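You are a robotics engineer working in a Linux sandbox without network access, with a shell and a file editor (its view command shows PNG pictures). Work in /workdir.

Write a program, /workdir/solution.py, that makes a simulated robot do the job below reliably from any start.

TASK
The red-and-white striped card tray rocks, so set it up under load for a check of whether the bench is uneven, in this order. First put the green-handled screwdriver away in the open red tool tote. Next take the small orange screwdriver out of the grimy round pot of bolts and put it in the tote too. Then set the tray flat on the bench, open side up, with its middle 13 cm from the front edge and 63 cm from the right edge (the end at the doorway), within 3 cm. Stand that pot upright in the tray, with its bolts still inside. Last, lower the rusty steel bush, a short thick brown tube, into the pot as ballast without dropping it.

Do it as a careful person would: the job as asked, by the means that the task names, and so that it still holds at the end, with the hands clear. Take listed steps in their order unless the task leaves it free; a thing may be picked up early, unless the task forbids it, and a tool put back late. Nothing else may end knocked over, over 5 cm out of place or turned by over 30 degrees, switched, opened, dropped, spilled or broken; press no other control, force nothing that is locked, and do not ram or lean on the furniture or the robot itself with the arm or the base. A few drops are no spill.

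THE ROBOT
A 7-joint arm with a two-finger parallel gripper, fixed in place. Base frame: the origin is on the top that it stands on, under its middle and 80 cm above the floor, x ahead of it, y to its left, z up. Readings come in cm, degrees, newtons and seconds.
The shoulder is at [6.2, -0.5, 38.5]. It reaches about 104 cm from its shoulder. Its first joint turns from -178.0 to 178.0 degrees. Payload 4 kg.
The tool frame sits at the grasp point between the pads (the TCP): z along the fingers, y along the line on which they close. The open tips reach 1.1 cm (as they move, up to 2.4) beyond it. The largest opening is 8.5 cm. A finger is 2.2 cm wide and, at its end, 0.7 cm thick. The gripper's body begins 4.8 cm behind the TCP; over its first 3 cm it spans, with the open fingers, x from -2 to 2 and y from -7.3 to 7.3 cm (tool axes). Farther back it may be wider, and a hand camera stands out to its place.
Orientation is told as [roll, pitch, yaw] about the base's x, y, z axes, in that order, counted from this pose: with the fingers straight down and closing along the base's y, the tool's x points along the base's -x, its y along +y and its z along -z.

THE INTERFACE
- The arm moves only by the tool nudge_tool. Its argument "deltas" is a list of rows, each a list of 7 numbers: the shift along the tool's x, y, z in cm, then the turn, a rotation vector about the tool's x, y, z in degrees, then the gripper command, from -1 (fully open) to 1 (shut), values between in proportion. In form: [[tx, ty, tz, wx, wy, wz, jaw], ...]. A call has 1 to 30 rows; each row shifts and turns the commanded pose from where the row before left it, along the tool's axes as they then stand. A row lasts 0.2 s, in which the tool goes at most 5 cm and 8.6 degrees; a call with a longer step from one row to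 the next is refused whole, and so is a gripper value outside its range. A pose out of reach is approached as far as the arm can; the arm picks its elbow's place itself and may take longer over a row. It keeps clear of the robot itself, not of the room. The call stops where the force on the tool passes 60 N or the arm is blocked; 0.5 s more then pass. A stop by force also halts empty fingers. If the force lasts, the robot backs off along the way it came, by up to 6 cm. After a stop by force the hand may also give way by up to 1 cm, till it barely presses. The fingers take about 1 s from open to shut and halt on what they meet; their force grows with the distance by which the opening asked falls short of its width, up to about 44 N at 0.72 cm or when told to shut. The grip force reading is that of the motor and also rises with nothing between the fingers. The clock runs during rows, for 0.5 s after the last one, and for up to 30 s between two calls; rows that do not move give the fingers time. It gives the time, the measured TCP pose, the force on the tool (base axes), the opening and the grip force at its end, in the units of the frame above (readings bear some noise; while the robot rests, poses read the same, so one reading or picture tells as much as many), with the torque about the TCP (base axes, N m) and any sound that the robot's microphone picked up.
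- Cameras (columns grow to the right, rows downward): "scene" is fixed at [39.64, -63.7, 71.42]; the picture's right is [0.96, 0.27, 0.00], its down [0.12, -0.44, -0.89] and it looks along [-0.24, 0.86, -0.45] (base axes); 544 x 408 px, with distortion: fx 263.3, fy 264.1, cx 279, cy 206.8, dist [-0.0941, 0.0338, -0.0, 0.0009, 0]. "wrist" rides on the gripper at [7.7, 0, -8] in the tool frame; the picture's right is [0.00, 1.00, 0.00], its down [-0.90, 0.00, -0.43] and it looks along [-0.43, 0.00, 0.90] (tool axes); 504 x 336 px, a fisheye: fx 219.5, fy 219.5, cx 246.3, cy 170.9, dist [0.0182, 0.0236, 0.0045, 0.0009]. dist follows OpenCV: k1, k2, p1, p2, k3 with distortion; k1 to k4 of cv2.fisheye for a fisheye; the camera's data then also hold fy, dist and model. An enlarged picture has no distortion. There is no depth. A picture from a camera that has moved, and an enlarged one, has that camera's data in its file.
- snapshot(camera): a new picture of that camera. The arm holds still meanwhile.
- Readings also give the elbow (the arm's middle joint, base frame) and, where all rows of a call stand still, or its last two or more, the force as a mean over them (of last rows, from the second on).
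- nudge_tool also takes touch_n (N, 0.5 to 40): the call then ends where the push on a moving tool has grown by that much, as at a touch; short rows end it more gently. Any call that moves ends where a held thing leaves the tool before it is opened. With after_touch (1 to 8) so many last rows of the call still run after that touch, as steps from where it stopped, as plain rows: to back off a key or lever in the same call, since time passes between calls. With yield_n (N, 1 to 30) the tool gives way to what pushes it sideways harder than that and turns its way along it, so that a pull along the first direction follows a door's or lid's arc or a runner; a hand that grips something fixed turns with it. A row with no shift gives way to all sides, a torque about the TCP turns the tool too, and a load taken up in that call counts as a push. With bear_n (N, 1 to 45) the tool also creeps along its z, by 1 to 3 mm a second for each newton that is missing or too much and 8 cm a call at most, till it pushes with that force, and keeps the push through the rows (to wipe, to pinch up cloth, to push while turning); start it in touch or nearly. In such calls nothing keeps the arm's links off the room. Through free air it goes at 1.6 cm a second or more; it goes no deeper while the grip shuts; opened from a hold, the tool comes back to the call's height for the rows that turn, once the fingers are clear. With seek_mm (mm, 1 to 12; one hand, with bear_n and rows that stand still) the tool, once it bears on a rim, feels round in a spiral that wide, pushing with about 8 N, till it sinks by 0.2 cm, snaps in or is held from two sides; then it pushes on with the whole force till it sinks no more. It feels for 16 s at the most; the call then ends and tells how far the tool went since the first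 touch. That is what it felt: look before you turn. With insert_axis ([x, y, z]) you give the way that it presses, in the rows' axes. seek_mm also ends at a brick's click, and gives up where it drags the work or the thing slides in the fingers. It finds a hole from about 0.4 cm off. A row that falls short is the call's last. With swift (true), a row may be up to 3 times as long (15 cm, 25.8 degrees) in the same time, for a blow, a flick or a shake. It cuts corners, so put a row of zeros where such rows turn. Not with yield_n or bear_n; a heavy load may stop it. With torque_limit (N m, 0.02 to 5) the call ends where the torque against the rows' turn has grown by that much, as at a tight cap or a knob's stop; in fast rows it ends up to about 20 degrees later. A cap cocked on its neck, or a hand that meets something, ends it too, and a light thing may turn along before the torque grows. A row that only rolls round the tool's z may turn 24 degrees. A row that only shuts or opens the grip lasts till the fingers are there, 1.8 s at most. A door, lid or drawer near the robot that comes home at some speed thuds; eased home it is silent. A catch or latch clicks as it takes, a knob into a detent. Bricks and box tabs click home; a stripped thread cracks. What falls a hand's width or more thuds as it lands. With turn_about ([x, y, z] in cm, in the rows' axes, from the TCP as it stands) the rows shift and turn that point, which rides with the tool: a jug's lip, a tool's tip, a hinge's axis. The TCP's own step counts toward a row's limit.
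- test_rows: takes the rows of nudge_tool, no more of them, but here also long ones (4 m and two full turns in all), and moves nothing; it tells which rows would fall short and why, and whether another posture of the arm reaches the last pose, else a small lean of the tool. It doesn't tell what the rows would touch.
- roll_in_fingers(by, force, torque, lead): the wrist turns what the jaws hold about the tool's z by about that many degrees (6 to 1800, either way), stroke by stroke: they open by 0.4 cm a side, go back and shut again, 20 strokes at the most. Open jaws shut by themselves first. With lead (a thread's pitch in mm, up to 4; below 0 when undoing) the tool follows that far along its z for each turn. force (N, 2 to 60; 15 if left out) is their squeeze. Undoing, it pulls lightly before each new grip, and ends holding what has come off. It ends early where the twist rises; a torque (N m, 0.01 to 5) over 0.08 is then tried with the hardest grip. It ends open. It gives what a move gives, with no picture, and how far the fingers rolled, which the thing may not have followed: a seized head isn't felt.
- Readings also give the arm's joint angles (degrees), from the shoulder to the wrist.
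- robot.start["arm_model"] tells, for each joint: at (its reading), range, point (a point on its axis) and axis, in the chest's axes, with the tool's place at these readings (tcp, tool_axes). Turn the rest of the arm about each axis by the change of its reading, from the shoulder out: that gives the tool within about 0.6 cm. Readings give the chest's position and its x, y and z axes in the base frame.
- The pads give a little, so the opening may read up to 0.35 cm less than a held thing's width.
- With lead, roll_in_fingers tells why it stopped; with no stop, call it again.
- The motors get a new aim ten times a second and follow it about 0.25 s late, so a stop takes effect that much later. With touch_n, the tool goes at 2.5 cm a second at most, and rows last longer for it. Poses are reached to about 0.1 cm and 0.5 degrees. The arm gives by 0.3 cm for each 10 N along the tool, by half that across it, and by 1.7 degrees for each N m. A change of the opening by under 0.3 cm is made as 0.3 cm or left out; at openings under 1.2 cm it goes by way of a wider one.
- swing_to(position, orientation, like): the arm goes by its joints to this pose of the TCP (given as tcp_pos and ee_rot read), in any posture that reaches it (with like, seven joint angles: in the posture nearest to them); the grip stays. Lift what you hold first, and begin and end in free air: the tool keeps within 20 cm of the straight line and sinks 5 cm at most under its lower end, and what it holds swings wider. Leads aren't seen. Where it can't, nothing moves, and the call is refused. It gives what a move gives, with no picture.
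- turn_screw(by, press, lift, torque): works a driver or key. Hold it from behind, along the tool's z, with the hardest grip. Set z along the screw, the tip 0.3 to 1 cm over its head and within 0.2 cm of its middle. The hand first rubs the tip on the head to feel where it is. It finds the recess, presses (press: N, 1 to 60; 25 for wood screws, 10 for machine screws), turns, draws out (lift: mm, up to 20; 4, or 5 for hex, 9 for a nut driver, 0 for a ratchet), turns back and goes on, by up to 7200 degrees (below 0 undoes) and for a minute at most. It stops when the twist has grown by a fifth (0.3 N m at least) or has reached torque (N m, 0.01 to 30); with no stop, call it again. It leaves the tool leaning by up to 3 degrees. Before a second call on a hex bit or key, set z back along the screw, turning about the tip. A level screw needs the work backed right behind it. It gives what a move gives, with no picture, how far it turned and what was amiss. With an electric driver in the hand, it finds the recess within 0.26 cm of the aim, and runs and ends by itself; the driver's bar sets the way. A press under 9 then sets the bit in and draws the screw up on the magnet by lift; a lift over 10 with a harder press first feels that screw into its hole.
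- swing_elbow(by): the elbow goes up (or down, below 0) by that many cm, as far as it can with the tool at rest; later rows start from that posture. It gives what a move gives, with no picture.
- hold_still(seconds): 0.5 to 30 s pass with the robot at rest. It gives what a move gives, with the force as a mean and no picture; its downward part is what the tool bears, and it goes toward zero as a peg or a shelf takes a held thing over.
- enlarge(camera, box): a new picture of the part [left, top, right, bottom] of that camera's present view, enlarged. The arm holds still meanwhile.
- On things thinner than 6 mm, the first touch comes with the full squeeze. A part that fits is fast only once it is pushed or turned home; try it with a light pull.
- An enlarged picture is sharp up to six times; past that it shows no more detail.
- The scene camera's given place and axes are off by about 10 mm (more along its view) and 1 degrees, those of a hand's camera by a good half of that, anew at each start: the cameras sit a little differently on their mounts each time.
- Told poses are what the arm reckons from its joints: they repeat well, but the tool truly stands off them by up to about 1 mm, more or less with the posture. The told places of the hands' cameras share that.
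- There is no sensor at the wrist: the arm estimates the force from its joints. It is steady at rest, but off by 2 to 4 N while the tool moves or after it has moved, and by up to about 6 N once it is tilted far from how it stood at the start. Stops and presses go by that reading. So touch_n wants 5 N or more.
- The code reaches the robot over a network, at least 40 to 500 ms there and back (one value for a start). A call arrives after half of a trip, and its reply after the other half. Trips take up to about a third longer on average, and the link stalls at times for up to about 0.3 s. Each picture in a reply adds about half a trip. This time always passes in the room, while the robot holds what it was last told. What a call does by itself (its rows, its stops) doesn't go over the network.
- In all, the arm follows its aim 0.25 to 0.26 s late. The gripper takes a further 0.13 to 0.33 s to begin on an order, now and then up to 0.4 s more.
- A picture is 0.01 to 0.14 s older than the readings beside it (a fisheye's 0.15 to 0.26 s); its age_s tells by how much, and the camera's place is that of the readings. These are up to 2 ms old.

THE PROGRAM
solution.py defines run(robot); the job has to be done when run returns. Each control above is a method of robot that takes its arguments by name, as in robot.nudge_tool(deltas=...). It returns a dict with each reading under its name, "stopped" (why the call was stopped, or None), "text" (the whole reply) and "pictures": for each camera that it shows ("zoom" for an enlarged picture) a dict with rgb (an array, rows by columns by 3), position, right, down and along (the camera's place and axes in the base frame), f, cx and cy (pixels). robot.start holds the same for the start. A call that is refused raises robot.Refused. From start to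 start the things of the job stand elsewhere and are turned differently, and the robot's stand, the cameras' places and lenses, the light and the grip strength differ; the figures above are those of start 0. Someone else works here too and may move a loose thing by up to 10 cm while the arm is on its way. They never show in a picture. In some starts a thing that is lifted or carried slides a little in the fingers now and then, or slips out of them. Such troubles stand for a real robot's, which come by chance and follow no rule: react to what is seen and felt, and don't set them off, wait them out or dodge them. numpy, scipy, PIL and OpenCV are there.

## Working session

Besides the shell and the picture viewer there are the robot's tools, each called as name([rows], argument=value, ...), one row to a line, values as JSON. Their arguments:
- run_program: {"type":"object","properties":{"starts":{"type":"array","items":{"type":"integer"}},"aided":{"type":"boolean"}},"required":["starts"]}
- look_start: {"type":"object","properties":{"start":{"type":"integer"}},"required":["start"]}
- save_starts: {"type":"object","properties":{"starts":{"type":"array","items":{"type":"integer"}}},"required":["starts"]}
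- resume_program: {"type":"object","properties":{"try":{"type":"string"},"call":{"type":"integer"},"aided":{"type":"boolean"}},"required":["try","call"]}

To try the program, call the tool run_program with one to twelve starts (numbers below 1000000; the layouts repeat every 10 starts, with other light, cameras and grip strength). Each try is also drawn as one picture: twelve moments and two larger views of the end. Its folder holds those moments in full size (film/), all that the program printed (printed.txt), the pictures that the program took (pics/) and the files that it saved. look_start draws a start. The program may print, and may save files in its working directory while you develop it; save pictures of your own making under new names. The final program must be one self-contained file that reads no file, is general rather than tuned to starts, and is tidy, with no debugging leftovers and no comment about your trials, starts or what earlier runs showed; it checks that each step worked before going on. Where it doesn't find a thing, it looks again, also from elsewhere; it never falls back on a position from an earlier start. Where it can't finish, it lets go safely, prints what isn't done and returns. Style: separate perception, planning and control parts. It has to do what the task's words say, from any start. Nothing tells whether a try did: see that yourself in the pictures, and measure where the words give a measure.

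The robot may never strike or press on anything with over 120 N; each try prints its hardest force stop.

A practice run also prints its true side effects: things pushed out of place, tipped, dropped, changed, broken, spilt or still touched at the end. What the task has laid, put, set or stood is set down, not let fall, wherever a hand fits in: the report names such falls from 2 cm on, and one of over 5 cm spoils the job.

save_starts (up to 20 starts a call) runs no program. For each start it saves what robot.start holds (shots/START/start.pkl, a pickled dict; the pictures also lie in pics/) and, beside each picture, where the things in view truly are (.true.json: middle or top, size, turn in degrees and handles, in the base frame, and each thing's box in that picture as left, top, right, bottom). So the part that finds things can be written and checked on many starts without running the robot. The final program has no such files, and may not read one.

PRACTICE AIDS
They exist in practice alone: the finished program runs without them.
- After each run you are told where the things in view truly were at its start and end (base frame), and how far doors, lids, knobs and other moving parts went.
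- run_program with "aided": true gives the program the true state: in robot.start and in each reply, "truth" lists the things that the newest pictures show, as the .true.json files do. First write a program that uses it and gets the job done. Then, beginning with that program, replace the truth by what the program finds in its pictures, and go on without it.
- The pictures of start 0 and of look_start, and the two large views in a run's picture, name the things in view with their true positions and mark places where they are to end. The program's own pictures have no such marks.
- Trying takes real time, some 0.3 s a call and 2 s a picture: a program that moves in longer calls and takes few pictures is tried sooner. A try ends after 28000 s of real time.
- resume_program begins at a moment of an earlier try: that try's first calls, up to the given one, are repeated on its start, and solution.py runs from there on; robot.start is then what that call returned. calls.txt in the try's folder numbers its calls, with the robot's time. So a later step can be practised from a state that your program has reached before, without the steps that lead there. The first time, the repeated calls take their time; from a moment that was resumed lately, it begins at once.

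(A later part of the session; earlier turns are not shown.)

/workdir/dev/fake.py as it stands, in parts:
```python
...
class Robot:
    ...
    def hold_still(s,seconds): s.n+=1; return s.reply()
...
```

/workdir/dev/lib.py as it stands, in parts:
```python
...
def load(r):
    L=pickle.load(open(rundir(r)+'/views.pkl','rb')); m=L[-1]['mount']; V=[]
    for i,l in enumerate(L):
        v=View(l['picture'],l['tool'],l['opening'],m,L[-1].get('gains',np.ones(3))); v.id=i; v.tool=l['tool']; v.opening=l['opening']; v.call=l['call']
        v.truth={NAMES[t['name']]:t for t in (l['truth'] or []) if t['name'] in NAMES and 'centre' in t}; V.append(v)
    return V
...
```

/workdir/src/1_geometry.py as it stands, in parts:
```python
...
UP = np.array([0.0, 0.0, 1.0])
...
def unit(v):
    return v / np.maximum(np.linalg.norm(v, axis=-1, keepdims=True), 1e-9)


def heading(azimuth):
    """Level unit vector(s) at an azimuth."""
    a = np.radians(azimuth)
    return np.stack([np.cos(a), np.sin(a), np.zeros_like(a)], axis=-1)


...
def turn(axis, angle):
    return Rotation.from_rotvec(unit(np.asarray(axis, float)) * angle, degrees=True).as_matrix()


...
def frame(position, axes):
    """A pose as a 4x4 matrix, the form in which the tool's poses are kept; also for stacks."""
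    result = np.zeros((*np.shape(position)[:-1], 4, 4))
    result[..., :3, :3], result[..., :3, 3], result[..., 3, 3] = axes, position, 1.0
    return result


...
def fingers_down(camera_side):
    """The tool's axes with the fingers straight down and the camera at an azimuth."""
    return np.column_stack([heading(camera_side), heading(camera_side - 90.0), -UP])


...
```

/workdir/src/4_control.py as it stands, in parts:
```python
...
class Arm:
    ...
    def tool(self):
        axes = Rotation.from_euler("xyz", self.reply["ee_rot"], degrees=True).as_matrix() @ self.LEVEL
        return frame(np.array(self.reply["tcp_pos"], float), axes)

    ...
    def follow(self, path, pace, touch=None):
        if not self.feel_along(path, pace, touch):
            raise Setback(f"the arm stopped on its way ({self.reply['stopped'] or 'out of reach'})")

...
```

```bash
cd /workdir && ls runs/014_start304/film runs/014_start304/pics | head -30; head -5 runs/014_start304/calls.txt; python3 - <<'E'
import pickle,glob,numpy as np
for d in sorted(glob.glob('shots/*'),key=lambda s:int(s.split('/')[1])):
    s=pickle.load(open(d+'/start.pkl','rb')); p=s['tcp_pos']
    print(d[6:],p,round(np.degrees(np.arctan2(p[1],p[0]))),s['ee_rot'],s['joint angles'])
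E
grep -h -A1 "^SWING_OUT" runs/01[34]*/log.txt | grep -v "^--" | cut -c1-150 | paste - - | sort -t'(' -k2 -n | awk '{print $2,$7,$8,$9,$10,$(NF-5),$(NF-4),$(NF-3),$(NF-2),$(NF-1),$NF}' | tail -12
```

```text
runs/014_start304/film:
00_0s.png
01_28s.png
02_63s.png
03_91s.png
04_116s.png
05_145s.png
06_174s.png
07_223s.png
08_279s.png
09_347s.png
10_430s.png
11_531s.png

runs/014_start304/pics:
000_scene.json
000_scene.png
000_wrist.json
000_wrist.png
003_zoom.json
003_zoom.png
007_zoom.json
007_zoom.png
012_zoom.json
012_zoom.png
016_zoom.json
016_zoom.png
020_zoom.json
020_zoom.png
024_zoom.json
1 2.2 s swing_to
2 3.3 s hold_still
3 3.5 s enlarge
4 8.8 s swing_to
5 9.9 s hold_still
0 [40.71, 21.26, 47.94] 28 [0.0, 0.0, 0.0] [18.6, 13.7, -17.0, 77.9, 3.9, 89.0, 144.8]
1 [40.88, -21.04, 49.22] -27 [0.0, 0.0, 0.0] [-10.7, 13.1, 27.7, 76.8, -6.0, 91.5, -142.4]
2 [41.84, 0.02, 46.01] 0 [0.0, -0.1, -0.1] [118.7, -36.0, 76.3, 91.5, 35.1, 96.7, 139.3]
3 [41.53, 26.47, 41.37] 33 [0.0, -0.1, 0.1] [23.1, 19.9, -19.4, 81.9, 6.7, 79.2, 137.4]
4 [13.05, 44.02, 42.35] 73 [-0.1, 0.0, 0.0] [84.3, 18.8, 5.1, 80.4, -1.6, 81.0, 100.8]
5 [43.83, -13.88, 45.64] -18 [0.0, 0.0, 0.0] [24.3, 17.7, 62.0, 84.6, -15.6, 87.0, -142.6]
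6 [37.57, -2.48, 48.62] -4 [0.0, 0.0, 0.1] [-118.7, -30.0, -70.4, 90.0, -28.6, 99.6, -134.1]
7 [8.75, 36.55, 43.87] 77 [-0.1, 0.0, 0.0] [84.6, 7.8, -1.1, 91.9, 0.1, 80.3, 94.4]
8 [45.82, -4.03, 47.99] -5 [0.0, -0.1, 0.0] [30.6, 14.1, 49.0, 80.9, -10.6, 89.7, -162.5]
9 [42.68, 2.02, 46.45] 3 [0.1, 0.0, 0.1] [-52.1, 31.5, -92.1, 86.1, 31.5, 94.3, 142.4]
10 [52.85, 14.02, 43.59] 15 [0.0, 0.0, -0.1] [-8.9, 31.3, -47.0, 68.2, 22.4, 89.3, 146.0]
11 [50.85, 19.23, 42.34] 21 [0.0, 0.0, 0.0] [1.5, 29.1, -37.7, 70.7, 17.4, 85.7, 143.1]
12 [6.4, 37.06, 48.52] 80 [0.0, 0.0, 0.0] [76.4, 8.4, -15.2, 83.2, 2.2, 88.7, 88.4]
13 [36.76, 22.67, 50.1] 32 [0.0, 0.0, 0.0] [31.0, 9.5, -6.4, 78.7, 1.0, 91.9, 142.7]
14 [47.08, 9.38, 39.86] 11 [0.0, 0.0, 0.0] [-30.9, 32.6, -72.5, 87.1, 31.2, 83.1, 137.3]
15 [47.15, 4.58, 41.56] 6 [0.0, -0.1, -0.1] [-40.0, 34.1, -79.2, 86.1, 33.5, 87.1, 141.0]
16 [41.57, -21.07, 49.05] -27 [0.0, 0.0, -0.1] [-1.6, 15.1, 40.5, 76.4, -9.8, 92.0, -139.3]
17 [52.1, 15.44, 40.68] 17 [0.0, -0.1, 0.0] [-8.0, 31.6, -47.0, 73.4, 22.7, 84.2, 143.2]
18 [27.21, -25.95, 49.45] -44 [0.0, 0.0, 0.0] [-46.7, 2.8, 4.5, 87.5, -0.2, 89.8, -128.7]
19 [39.92, 22.77, 46.4] 30 [0.1, 0.0, -0.1] [15.9, 14.6, -23.9, 80.2, 5.8, 86.3, 140.4]
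101 [32.45, 32.13, 45.04] 45 [0.0, 0.1, 0.1] [48.2, 14.4, -2.8, 81.6, 0.7, 84.1, 129.1]
111 [42.79, -7.8, 45.94] -10 [0.0, -0.1, 0.0] [33.7, 11.4, 57.2, 88.6, -9.6, 85.2, -156.3]
121 [43.63, -8.04, 42.38] -10 [0.0, 0.0, 0.0] [33.1, 14.5, 58.6, 92.8, -12.6, 79.7, -153.1]
131 [43.6, -14.63, 42.45] -19 [0.0, 0.0, 0.0] [22.9, 18.6, 61.2, 89.6, -16.4, 81.6, -140.5]
141 [40.69, 25.54, 41.71] 32 [-0.1, 0.1, 0.0] [21.5, 18.4, -20.6, 83.6, 6.5, 79.3, 137.6]
151 [41.86, 11.86, 50.11] 16 [0.0, 0.0, 0.0] [-24.5, 15.7, -58.1, 78.2, 13.3, 93.2, 148.1]
161 [37.37, 4.38, 49.0] 7 [0.0, 0.0, 0.0] [-60.6, 25.1, -100.7, 89.2, 24.8, 95.2, 141.2]
171 [50.32, 20.52, 43.83] 22 [0.0, -0.1, 0.0] [4.2, 28.6, -36.5, 68.2, 16.6, 88.2, 142.3]
181 [45.0, -9.49, 40.32] -12 [0.0, 0.0, 0.0] [19.7, 15.6, 44.1, 92.7, -11.1, 76.2, -154.0]
191 [45.3, -7.81, 43.8] -10 [0.0, 0.1, 0.0] [21.0, 14.1, 42.4, 87.5, -9.5, 82.1, -158.2]
201 [45.84, 3.69, 47.62] 5 [-0.2, -0.2, -0.2] [-38.1, 22.5, -65.9, 78.9, 20.8, 91.4, 154.3]
211 [28.29, -24.79, 47.58] -41 [0.0, 0.0, 0.0] [-44.9, 2.6, 3.5, 91.0, -0.2, 86.4, -131.5]
221 [40.8, -13.15, 48.25] -18 [-0.1, 0.0, 0.1] [23.2, 9.8, 54.0, 85.2, -7.9, 88.9, -149.3]
231 [48.88, -18.93, 40.29] -21 [0.0, 0.0, 0.1] [3.6, 25.7, 43.6, 80.0, -17.6, 81.2, -140.1]
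241 [51.94, 15.9, 42.43] 17 [0.1, 0.2, -0.1] [-7.4, 31.5, -47.9, 70.5, 22.7, 87.4, 142.9]
251 [26.11, -27.06, 48.76] -46 [0.0, 0.0, 0.0] [-49.7, 3.0, 4.2, 88.4, -0.2, 88.6, -126.1]
261 [42.4, 10.85, 43.57] 14 [0.0, 0.0, 0.0] [-17.5, 13.7, -43.2, 89.3, 9.5, 80.8, 153.5]
271 [42.41, 15.89, 50.08] 21 [0.0, 0.0, 0.0] [-9.3, 16.2, -45.9, 75.0, 11.6, 93.5, 145.2]
281 [48.26, -2.58, 40.3] -3 [0.0, -0.1, -0.1] [-47.9, 34.6, -76.1, 86.2, 33.7, 85.2, 151.4]
291 [40.22, -22.25, 43.03] -29 [0.0, 0.0, 0.0] [-14.2, 13.8, 24.9, 87.0, -5.9, 80.5, -140.6]
(34.54) p[49.45, 34.08, 44.98] r[-0.1, [16, 1, 85, 2, 54, -5]
(36.02) p[48.53, 35.28, 44.95] r[-0.2, [16, 4, 85, 0, 54, -4]
(36.81) p[48.04, 35.94, 44.99] r[0.1, [16, 4, 85, 1, 54, -4]
(44.13) p[43.04, 41.8, 44.97] r[0.1, [16, 1, 84, 3, 54, -7]
(46.52) p[41.27, 43.5, 45.01] r[0.0, [17, 1, 84, 3, 55, -7]
(47.01) p[40.87, 43.94, 45.01] r[0.2, [17, 2, 84, 2, 55, -6]
(47.67) p[40.43, 44.3, 44.99] r[-0.2, [17, 1, 84, 2, 55, -6]
(48.35) p[39.9, 44.78, 45.04] r[0.0, [17, 2, 84, 2, 54, -6]
(67.70) p[22.75, 55.55, 44.97] r[0.3, [19, 1, 80, 3, 56, -8]
(74.96) p[12.32, 44.47, 39.99] r[4.1, arm was blocked (forearm on the
(76.54) p[13.94, 58.39, 44.95] r[0.1, [21, 1, 78, 3, 57, -8]
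(86.14) p[4.04, 59.9, 45.02] r[0.2, [22, 2, 76, 3, 57, -8]
```

look_start(start=304)

```text
time: 0.0
tcp_pos: [11.32, 42.13, 39.42]
ee_rot: [0.1, -0.1, 0.1]
force: [0.0, 0.0, 0.0]
moment: [0.0, 0.0, 0.0]
gripper_width: 8.51
gripper_force: 0.1
joint angles: [79.5, 16.8, -4.2, 88.8, 1.4, 74.3, 96.1]
elbow: [8.7, 11.81, 78.8]
chest position: [0.01, 0.0, 38.48]
chest axes: [[1.0, 0.0, 0.0], [0.0, 1.0, 0.0], [0.0, 0.0, 1.0]]
pictures: runs/018_start304/pics/000_scene.png, runs/018_start304/pics/000_wrist.png
```

View /workdir/runs/018_start304/pics/000_scene.png

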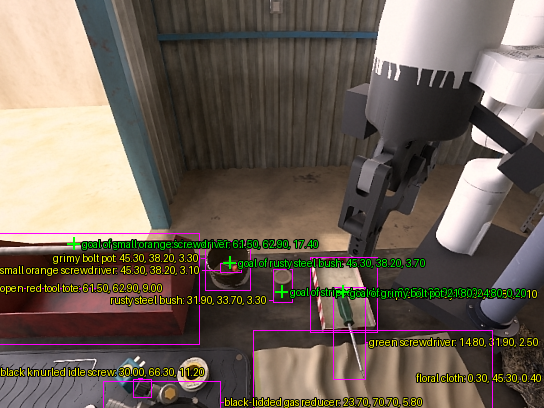

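View /workdir/runs/014_start304/film.png

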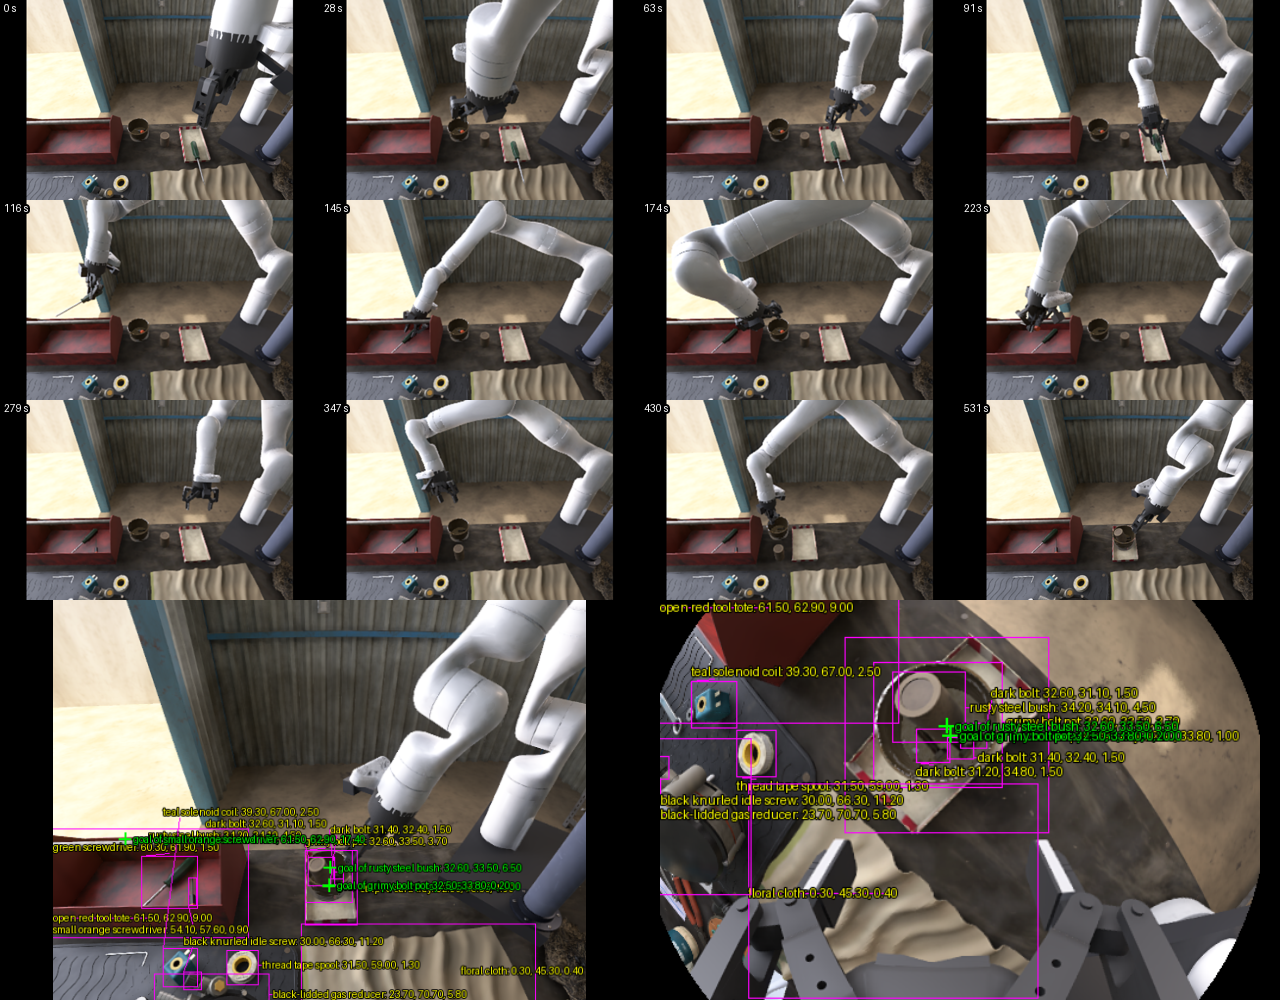

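```bash
cd /workdir && python3 - <<'E'
import pickle,glob,numpy as np
for d in sorted(glob.glob('shots/*'),key=lambda s:int(s.split('/')[1]))[:20]:
    s=pickle.load(open(d+'/start.pkl','rb')); p=s['pictures']['scene']
    print(d[6:],p['position'],np.round(p['along'],2))
print(s.keys()); print(s['text'][:3000] if 'text' in s else '')
E
cat runs/018_start304/pics/000_scene.json
```

```text
0 [ 39.64 -63.7   71.42] [-0.24  0.86 -0.45]
1 [  5.61 -63.88  71.88] [ 0.4   0.74 -0.54]
2 [ 5.74 64.08 71.16] [ 0.49 -0.61 -0.62]
3 [ 39.99 -48.68  55.37] [-0.01  0.87 -0.49]
4 [ 40.13 -63.77  72.82] [ 0.08  0.82 -0.57]
5 [  5.71 -49.2   71.05] [ 0.47  0.53 -0.7 ]
6 [  5.57 -49.06  71.67] [ 0.38  0.62 -0.69]
7 [ 5.84 64.07 56.84] [ 0.56 -0.62 -0.56]
8 [ 22.05 -63.57  55.63] [ 0.03  0.95 -0.31]
9 [  5.78 -49.28  71.04] [ 0.52  0.48 -0.71]
10 [ 5.71 64.14 71.09] [ 0.47 -0.57 -0.67]
11 [ 40.12 -63.77  71.84] [ 0.08  0.82 -0.57]
12 [ 39.43 -63.72  55.57] [-0.38  0.85 -0.36]
13 [  5.74 -64.03  71.22] [ 0.49  0.64 -0.58]
14 [ 22.15 -48.95  72.61] [ 0.1   0.7  -0.71]
15 [  5.52 -63.84  71.29] [ 0.35  0.77 -0.54]
16 [  5.17 -63.71  71.92] [ 0.11  0.85 -0.52]
17 [ 5.95 49.27 56.77] [ 0.63 -0.49 -0.61]
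18 [ 22.14 -48.64  55.48] [ 0.09  0.9  -0.42]
19 [  5.75 -49.27  71.02] [ 0.5   0.49 -0.72]
dict_keys(['stopped', 'text', 'time', 'tcp_pos', 'ee_rot', 'force', 'moment', 'gripper_width', 'gripper_force', 'joint angles', 'elbow', 'chest position', 'chest axes', 'pictures', 'arm_model'])
time: 0.0
tcp_pos: [39.92, 22.77, 46.4]
ee_rot: [0.1, 0.0, -0.1]
force: [0.0, 0.0, 0.0]
moment: [0.0, 0.0, 0.0]
gripper_width: 8.51
gripper_force: 0.1
joint angles: [15.9, 14.6, -23.9, 80.2, 5.8, 86.3, 140.4]
elbow: [16.11, 2.29, 79.29]
chest position: [0.0, -0.0, 38.49]
chest axes: [[1.0, 0.0, 0.0], [0.0, 1.0, 0.0], [0.0, 0.0, 1.0]]
{"position": [5.79, 64.13, 56.75], "right": [-0.7397, -0.673, 0.0], "down": [-0.4191, 0.4607, -0.7824], "along": [0.5265, -0.5787, -0.6228], "f": 290.0, "cx": 279.0, "cy": 206.8, "fy": 290.9, "dist": [-0.0941, 0.0338, -0.0, 0.0009, 0], "model": "radial", "age_s": 0.094}
```

```bash
cd /workdir && cat src/1_geometry.py src/4_control.py > solution.py && cat >> solution.py <<'E'
class Setback(Exception): pass
def run(robot):
    arm = Arm(robot); cam = np.array(robot.start["pictures"]["scene"]["position"]); s = np.sign(cam[1])
    arm.follow([frame(np.array([45, 15 * s, 45.0]), arm.tool[:3, :3])], 4.0)
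    for p, target in (((62, 0, 45), (5, 35 * s, 55)), ((70, 20 * s, 55), (5, 35 * s, 55)), ((55, -25 * s, 60), (0, 20 * s, 50))):
        p = np.array(p, float); sight = unit(np.array(target) - p)
        x = unit(UP - sight * sight[2]); axes = np.column_stack([x, np.cross(sight, x), sight]); axes = axes @ turn((0, 1, 0), 25)
        told = Rotation.from_matrix(axes @ Arm.LEVEL).as_euler("xyz", degrees=True)
        try:
            r = robot.swing_to(position=p.tolist(), orientation=told.tolist()); print(r["stopped"], r["tcp_pos"])
        except robot.Refused as e: print(e); continue
        robot.hold_still(seconds=0.5); robot.snapshot(camera="wrist"); robot.enlarge(camera="wrist", box=[84, 0, 420, 336])
E
python3 -m py_compile solution.py
```

```text
(no output)
```

run_program(starts=[304,0], aided=true)

```text
start 304: the program ran to its end; ended at 4 s after 4 calls; force stops 0; side effects: none; picture: runs/019_start304/film.png
truly, at the start (base frame, cm): green screwdriver middle [14.8, 31.9, 2.5], turned 135.0 degrees; open red tool tote middle [61.5, 62.9, 9.0], turned 45.0 degrees; small orange screwdriver middle [45.3, 38.2, 3.1], turned 60.0 degrees; striped card tray middle [21.8, 24.8, 1.1], turned 135.0 degrees; bench front strip top [32.5, 33.9, 0.0], turned 45.0 degrees; grimy bolt pot middle [45.3, 38.2, 3.3], turned 45.0 degrees; striped card tray top [21.8, 24.8, 0.2], turned 135.0 degrees; rusty steel bush middle [31.9, 33.7, 3.3], turned 164.0 degrees; floral cloth middle [0.3, 45.3, 0.4], its own corners [[-1.3, 17.6, 0.1], [26.9, 48.1, 0.1], [2.6, 72.3, 0.1], [-26.3, 41.2, 0.1]], 84% lying open; black knurled idle screw middle [30.0, 66.3, 11.2], turned -57.0 degrees; black-lidded gas reducer middle [23.7, 70.7, 5.8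], turned -57.0 degrees
truly, at the end (base frame, cm): green screwdriver middle [14.8, 31.9, 2.5], turned 135.0 degrees; open red tool tote middle [61.5, 62.9, 9.0], turned 45.0 degrees; small orange screwdriver middle [45.3, 38.2, 3.1], turned 60.0 degrees; striped card tray middle [21.8, 24.8, 1.1], turned 135.0 degrees; bench front strip top [32.5, 33.9, 0.0], turned 45.0 degrees; grimy bolt pot middle [45.3, 38.2, 3.3], turned 45.0 degrees; striped card tray top [21.8, 24.8, 0.2], turned 135.0 degrees; rusty steel bush middle [31.9, 33.7, 3.3], turned 164.0 degrees
it found no way there; nothing moved
it found no way there; nothing moved
it found no way there; nothing moved

start 0: the program ran to its end; ended at 4 s after 4 calls; force stops 0; side effects: none; picture: runs/019_start0/film.png
truly, at the start (base frame, cm): green screwdriver middle [15.9, 23.0, 2.5], turned 135.0 degrees; open red tool tote middle [64.5, 65.8, 9.0], turned 53.0 degrees; small orange screwdriver middle [45.3, 38.2, 3.1], turned 60.0 degrees; striped card tray middle [23.0, 15.9, 1.1], turned 135.0 degrees; bench front strip top [32.5, 33.9, 0.0], turned 45.0 degrees; grimy bolt pot middle [45.3, 38.2, 3.3], turned 45.0 degrees; striped card tray top [23.0, 15.9, 0.2], turned 135.0 degrees; rusty steel bush middle [20.6, 32.7, 3.3], turned 156.0 degrees
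truly, at the end (base frame, cm): green screwdriver middle [15.9, 23.0, 2.5], turned 135.0 degrees; open red tool tote middle [64.5, 65.8, 9.0], turned 53.0 degrees; small orange screwdriver middle [45.3, 38.2, 3.1], turned 60.0 degrees; striped card tray middle [23.0, 15.9, 1.1], turned 135.0 degrees; bench front strip top [32.5, 33.9, 0.0], turned 45.0 degrees; grimy bolt pot middle [45.3, 38.2, 3.3], turned 45.0 degrees; striped card tray top [23.0, 15.9, 0.2], turned 135.0 degrees; rusty steel bush middle [20.6, 32.7, 3.3], turned 156.0 degrees
it found no way there; nothing moved
it found no way there; nothing moved
it found no way there; nothing moved
```

```bash
cd /workdir && cat src/1_geometry.py src/4_control.py > solution.py && cat >> solution.py <<'E'
class Setback(Exception): pass
def run(robot):
    arm = Arm(robot); cam = np.array(robot.start["pictures"]["scene"]["position"]); s = np.sign(cam[1])
    arm.follow([frame(np.array([45, 15 * s, 45.0]), arm.tool[:3, :3])], 4.0)
    for p, az, lean in (((45, 0, 45), 115 * s, 55), ((50, 25 * s, 45), 150 * s, 35), ((45, -20 * s, 50), 120 * s, 35), ((30, -35 * s, 45), 95 * s, 25)):
        p = np.array(p, float); axes = turn(heading(az - 90), lean) @ fingers_down(az + 180)
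        told = Rotation.from_matrix(axes @ Arm.LEVEL).as_euler("xyz", degrees=True)
        try:
            r = robot.swing_to(position=p.tolist(), orientation=told.tolist()); print(r["stopped"], r["tcp_pos"])
        except robot.Refused as e: print(e); continue
        robot.hold_still(seconds=0.5); robot.snapshot(camera="wrist")
E
python3 -m py_compile solution.py
```

```text
(no output)
```

run_program(starts=[304,0], aided=true)

```text
start 304: the program ran to its end; ended at 26 s after 11 calls; force stops 0; side effects: none; picture: runs/020_start304/film.png
truly, at the start (base frame, cm): green screwdriver middle [14.8, 31.9, 2.5], turned 135.0 degrees; open red tool tote middle [61.5, 62.9, 9.0], turned 45.0 degrees; small orange screwdriver middle [45.3, 38.2, 3.1], turned 60.0 degrees; striped card tray middle [21.8, 24.8, 1.1], turned 135.0 degrees; bench front strip top [32.5, 33.9, 0.0], turned 45.0 degrees; grimy bolt pot middle [45.3, 38.2, 3.3], turned 45.0 degrees; striped card tray top [21.8, 24.8, 0.2], turned 135.0 degrees; rusty steel bush middle [31.9, 33.7, 3.3], turned 164.0 degrees; floral cloth middle [0.3, 45.3, 0.4], its own corners [[-1.3, 17.6, 0.1], [26.9, 48.1, 0.1], [2.6, 72.3, 0.1], [-26.3, 41.2, 0.1]], 84% lying open; black knurled idle screw middle [30.0, 66.3, 11.2], turned -57.0 degrees; black-lidded gas reducer middle [23.7, 70.7, 5.8], turned -57.0 degrees
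truly, at the end (base frame, cm): green screwdriver middle [14.8, 31.9, 2.5], turned 135.0 degrees; open red tool tote middle [61.5, 62.9, 9.0], turned 45.0 degrees; small orange screwdriver middle [45.3, 38.2, 3.1], turned 60.0 degrees; striped card tray middle [21.8, 24.8, 1.1], turned 135.0 degrees; bench front strip top [32.5, 33.9, 0.0], turned 45.0 degrees; grimy bolt pot middle [45.3, 38.2, 3.3], turned 45.0 degrees; striped card tray top [21.8, 24.8, 0.2], turned 135.0 degrees; rusty steel bush middle [31.9, 33.7, 3.3], turned 164.0 degrees
None [45.04, -0.02, 44.93]
None [50.02, 25.0, 44.94]
it found no way there; nothing moved
None [30.02, -35.02, 45.04]

start 0: the program ran to its end; ended at 26 s after 11 calls; force stops 0; side effects: none; picture: runs/020_start0/film.png
truly, at the start (base frame, cm): green screwdriver middle [15.9, 23.0, 2.5], turned 135.0 degrees; open red tool tote middle [64.5, 65.8, 9.0], turned 53.0 degrees; small orange screwdriver middle [45.3, 38.2, 3.1], turned 60.0 degrees; striped card tray middle [23.0, 15.9, 1.1], turned 135.0 degrees; bench front strip top [32.5, 33.9, 0.0], turned 45.0 degrees; grimy bolt pot middle [45.3, 38.2, 3.3], turned 45.0 degrees; striped card tray top [23.0, 15.9, 0.2], turned 135.0 degrees; rusty steel bush middle [20.6, 32.7, 3.3], turned 156.0 degrees
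truly, at the end (base frame, cm): green screwdriver middle [15.9, 23.0, 2.5], turned 135.0 degrees; open red tool tote middle [64.5, 65.8, 9.0], turned 53.0 degrees; small orange screwdriver middle [45.3, 38.2, 3.1], turned 60.0 degrees; striped card tray middle [23.0, 15.9, 1.1], turned 135.0 degrees; bench front strip top [32.5, 33.9, 0.0], turned 45.0 degrees; grimy bolt pot middle [45.3, 38.2, 3.3], turned 45.0 degrees; striped card tray top [23.0, 15.9, 0.2], turned 135.0 degrees; rusty steel bush middle [20.6, 32.7, 3.3], turned 156.0 degrees
None [44.98, -0.03, 45.01]
None [49.97, -24.98, 45.05]
it found no way there; nothing moved
None [29.97, 34.99, 44.96]
```

```bash
cd /workdir && python3 - <<'E'
import cv2,glob,sys
sys.path.insert(0,'dev'); from mont import mont
fs=[f for d in ('020_start304','020_start0') for f in sorted(glob.glob(f'runs/{d}/pics/*wrist.png'))]
print(fs)
import json
keep=[]
for f in fs:
    j=json.load(open(f[:-3]+'json')); print(f,j['position'],j['along'])
E
```

```text
['runs/020_start304/pics/000_wrist.png', 'runs/020_start304/pics/005_wrist.png', 'runs/020_start304/pics/009_wrist.png', 'runs/020_start304/pics/014_wrist.png', 'runs/020_start0/pics/000_wrist.png', 'runs/020_start0/pics/005_wrist.png', 'runs/020_start0/pics/009_wrist.png', 'runs/020_start0/pics/014_wrist.png']
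runs/020_start304/pics/000_wrist.png [3.62, 42.13, 47.51] [0.4321, 0.0035, -0.9019]
runs/020_start304/pics/005_wrist.png [49.71, -9.86, 43.33] [-0.4184, 0.8934, -0.1638]
runs/020_start304/pics/009_wrist.png [59.47, 19.6, 47.2] [-0.7551, 0.4369, -0.4887]
runs/020_start304/pics/014_wrist.png [30.98, -45.23, 49.15] [-0.0695, 0.7663, -0.6387]
runs/020_start0/pics/000_wrist.png [32.97, 21.2, 56.04] [0.429, -0.0004, -0.9033]
runs/020_start0/pics/005_wrist.png [49.54, 9.86, 43.41] [-0.4155, -0.8949, -0.1629]
runs/020_start0/pics/009_wrist.png [59.39, -19.58, 47.22] [-0.7567, -0.4334, -0.4895]
runs/020_start0/pics/014_wrist.png [30.87, 45.25, 49.11] [-0.068, -0.7682, -0.6367]
```

```bash
cd /workdir && python3 - <<'E'
import cv2,glob,sys,numpy as np
fs=[f for d in ('020_start304','020_start0') for f in sorted(glob.glob(f'runs/{d}/pics/*wrist.png'))[1:]]
im=[cv2.imread(f) for f in fs]
cv2.imwrite('view/a.png',np.vstack([np.hstack(im[:3]),np.hstack(im[3:])]))
E
```

```text
(no output)
```

View /workdir/view/a.png

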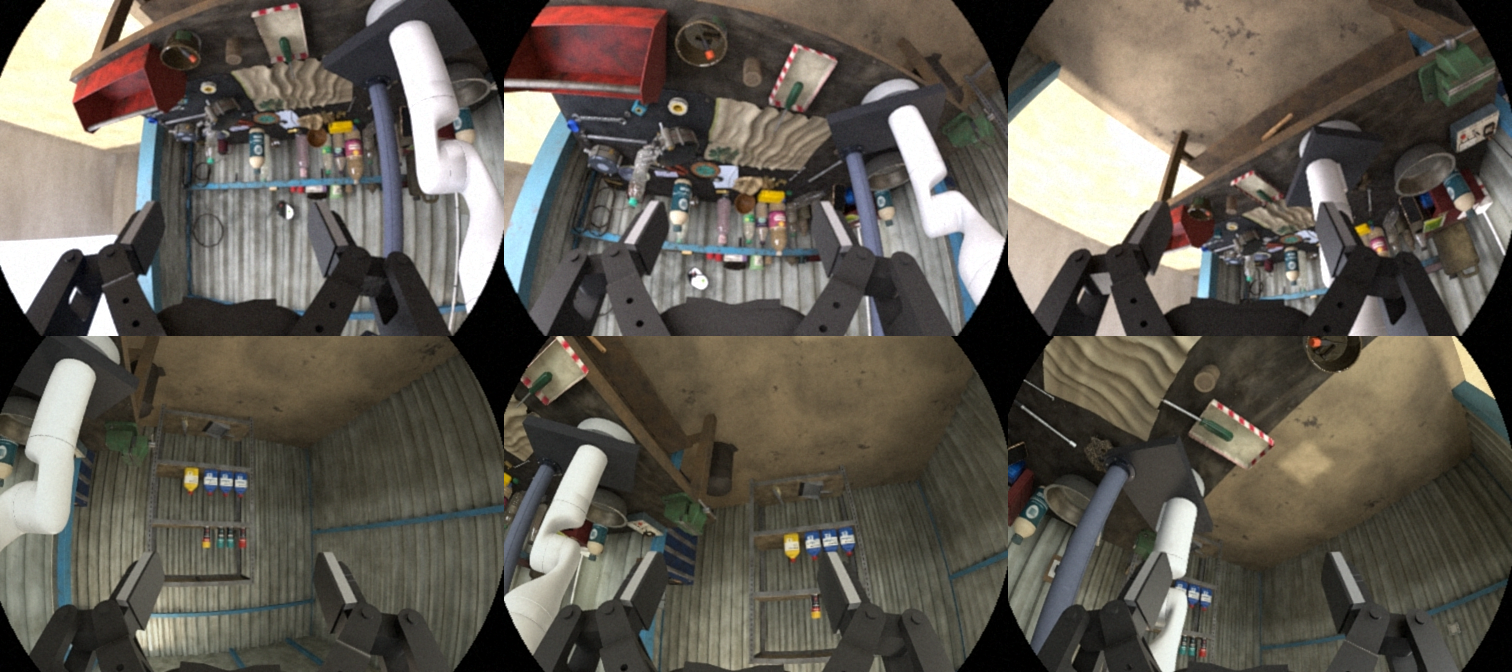

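```bash
cd /workdir && sed -i 's/for p, az, lean in .*/for p, az, lean in (((45, 0, 60), 125, 85), ((35, -30, 65), 100, 75), ((50, 10, 70), 120, 90), ((20, -45, 60), 90, 60), ((55, 20, 60), 150, 60)):/; s/s = np.sign(cam\[1\])/s = 1/' solution.py && python3 -m py_compile solution.py
```

```text
(no output)
```

run_program(starts=[304], aided=true)

```text
start 304: the program ran to its end; ended at 5 s after 6 calls; force stops 0; side effects: none; picture: runs/021_start304/film.png
truly, at the start (base frame, cm): green screwdriver middle [14.8, 31.9, 2.5], turned 135.0 degrees; open red tool tote middle [61.5, 62.9, 9.0], turned 45.0 degrees; small orange screwdriver middle [45.3, 38.2, 3.1], turned 60.0 degrees; striped card tray middle [21.8, 24.8, 1.1], turned 135.0 degrees; bench front strip top [32.5, 33.9, 0.0], turned 45.0 degrees; grimy bolt pot middle [45.3, 38.2, 3.3], turned 45.0 degrees; striped card tray top [21.8, 24.8, 0.2], turned 135.0 degrees; rusty steel bush middle [31.9, 33.7, 3.3], turned 164.0 degrees; floral cloth middle [0.3, 45.3, 0.4], its own corners [[-1.3, 17.6, 0.1], [26.9, 48.1, 0.1], [2.6, 72.3, 0.1], [-26.3, 41.2, 0.1]], 84% lying open; black knurled idle screw middle [30.0, 66.3, 11.2], turned -57.0 degrees; black-lidded gas reducer middle [23.7, 70.7, 5.8], turned -57.0 degrees
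truly, at the end (base frame, cm): green screwdriver middle [14.8, 31.9, 2.5], turned 135.0 degrees; open red tool tote middle [61.5, 62.9, 9.0], turned 45.0 degrees; small orange screwdriver middle [45.3, 38.2, 3.1], turned 60.0 degrees; striped card tray middle [21.8, 24.8, 1.1], turned 135.0 degrees; bench front strip top [32.5, 33.9, 0.0], turned 45.0 degrees; grimy bolt pot middle [45.3, 38.2, 3.3], turned 45.0 degrees; striped card tray top [21.8, 24.8, 0.2], turned 135.0 degrees; rusty steel bush middle [31.9, 33.7, 3.3], turned 164.0 degrees
it found no way there; nothing moved
it found no way there; nothing moved
<frozen runpy>:88: UserWarning: Gimbal lock detected. Setting third angle to zero since it is not possible to uniquely determine all angles.
it found no way there; nothing moved
it found no way there; nothing moved
it found no way there; nothing moved
```

```bash
cd /workdir && python3 - <<'E'
import cv2,glob,sys,numpy as np,json
fs=sorted(glob.glob(f'runs/021_start304/pics/*wrist.png'))[1:]
for f in fs:
    j=json.load(open(f[:-3]+'json')); print(f,j['position'],j['along'])
im=[cv2.imread(f)[::-1,::-1] for f in fs]
while len(im)%2: im.append(im[0]*0)
cv2.imwrite('view/a.png',np.vstack([np.hstack(im[i:i+2]) for i in range(0,len(im),2)]))
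E
```

```text
Traceback (most recent call last):
  File "<stdin>", line 7, in <module>
ValueError: need at least one array to concatenate
```

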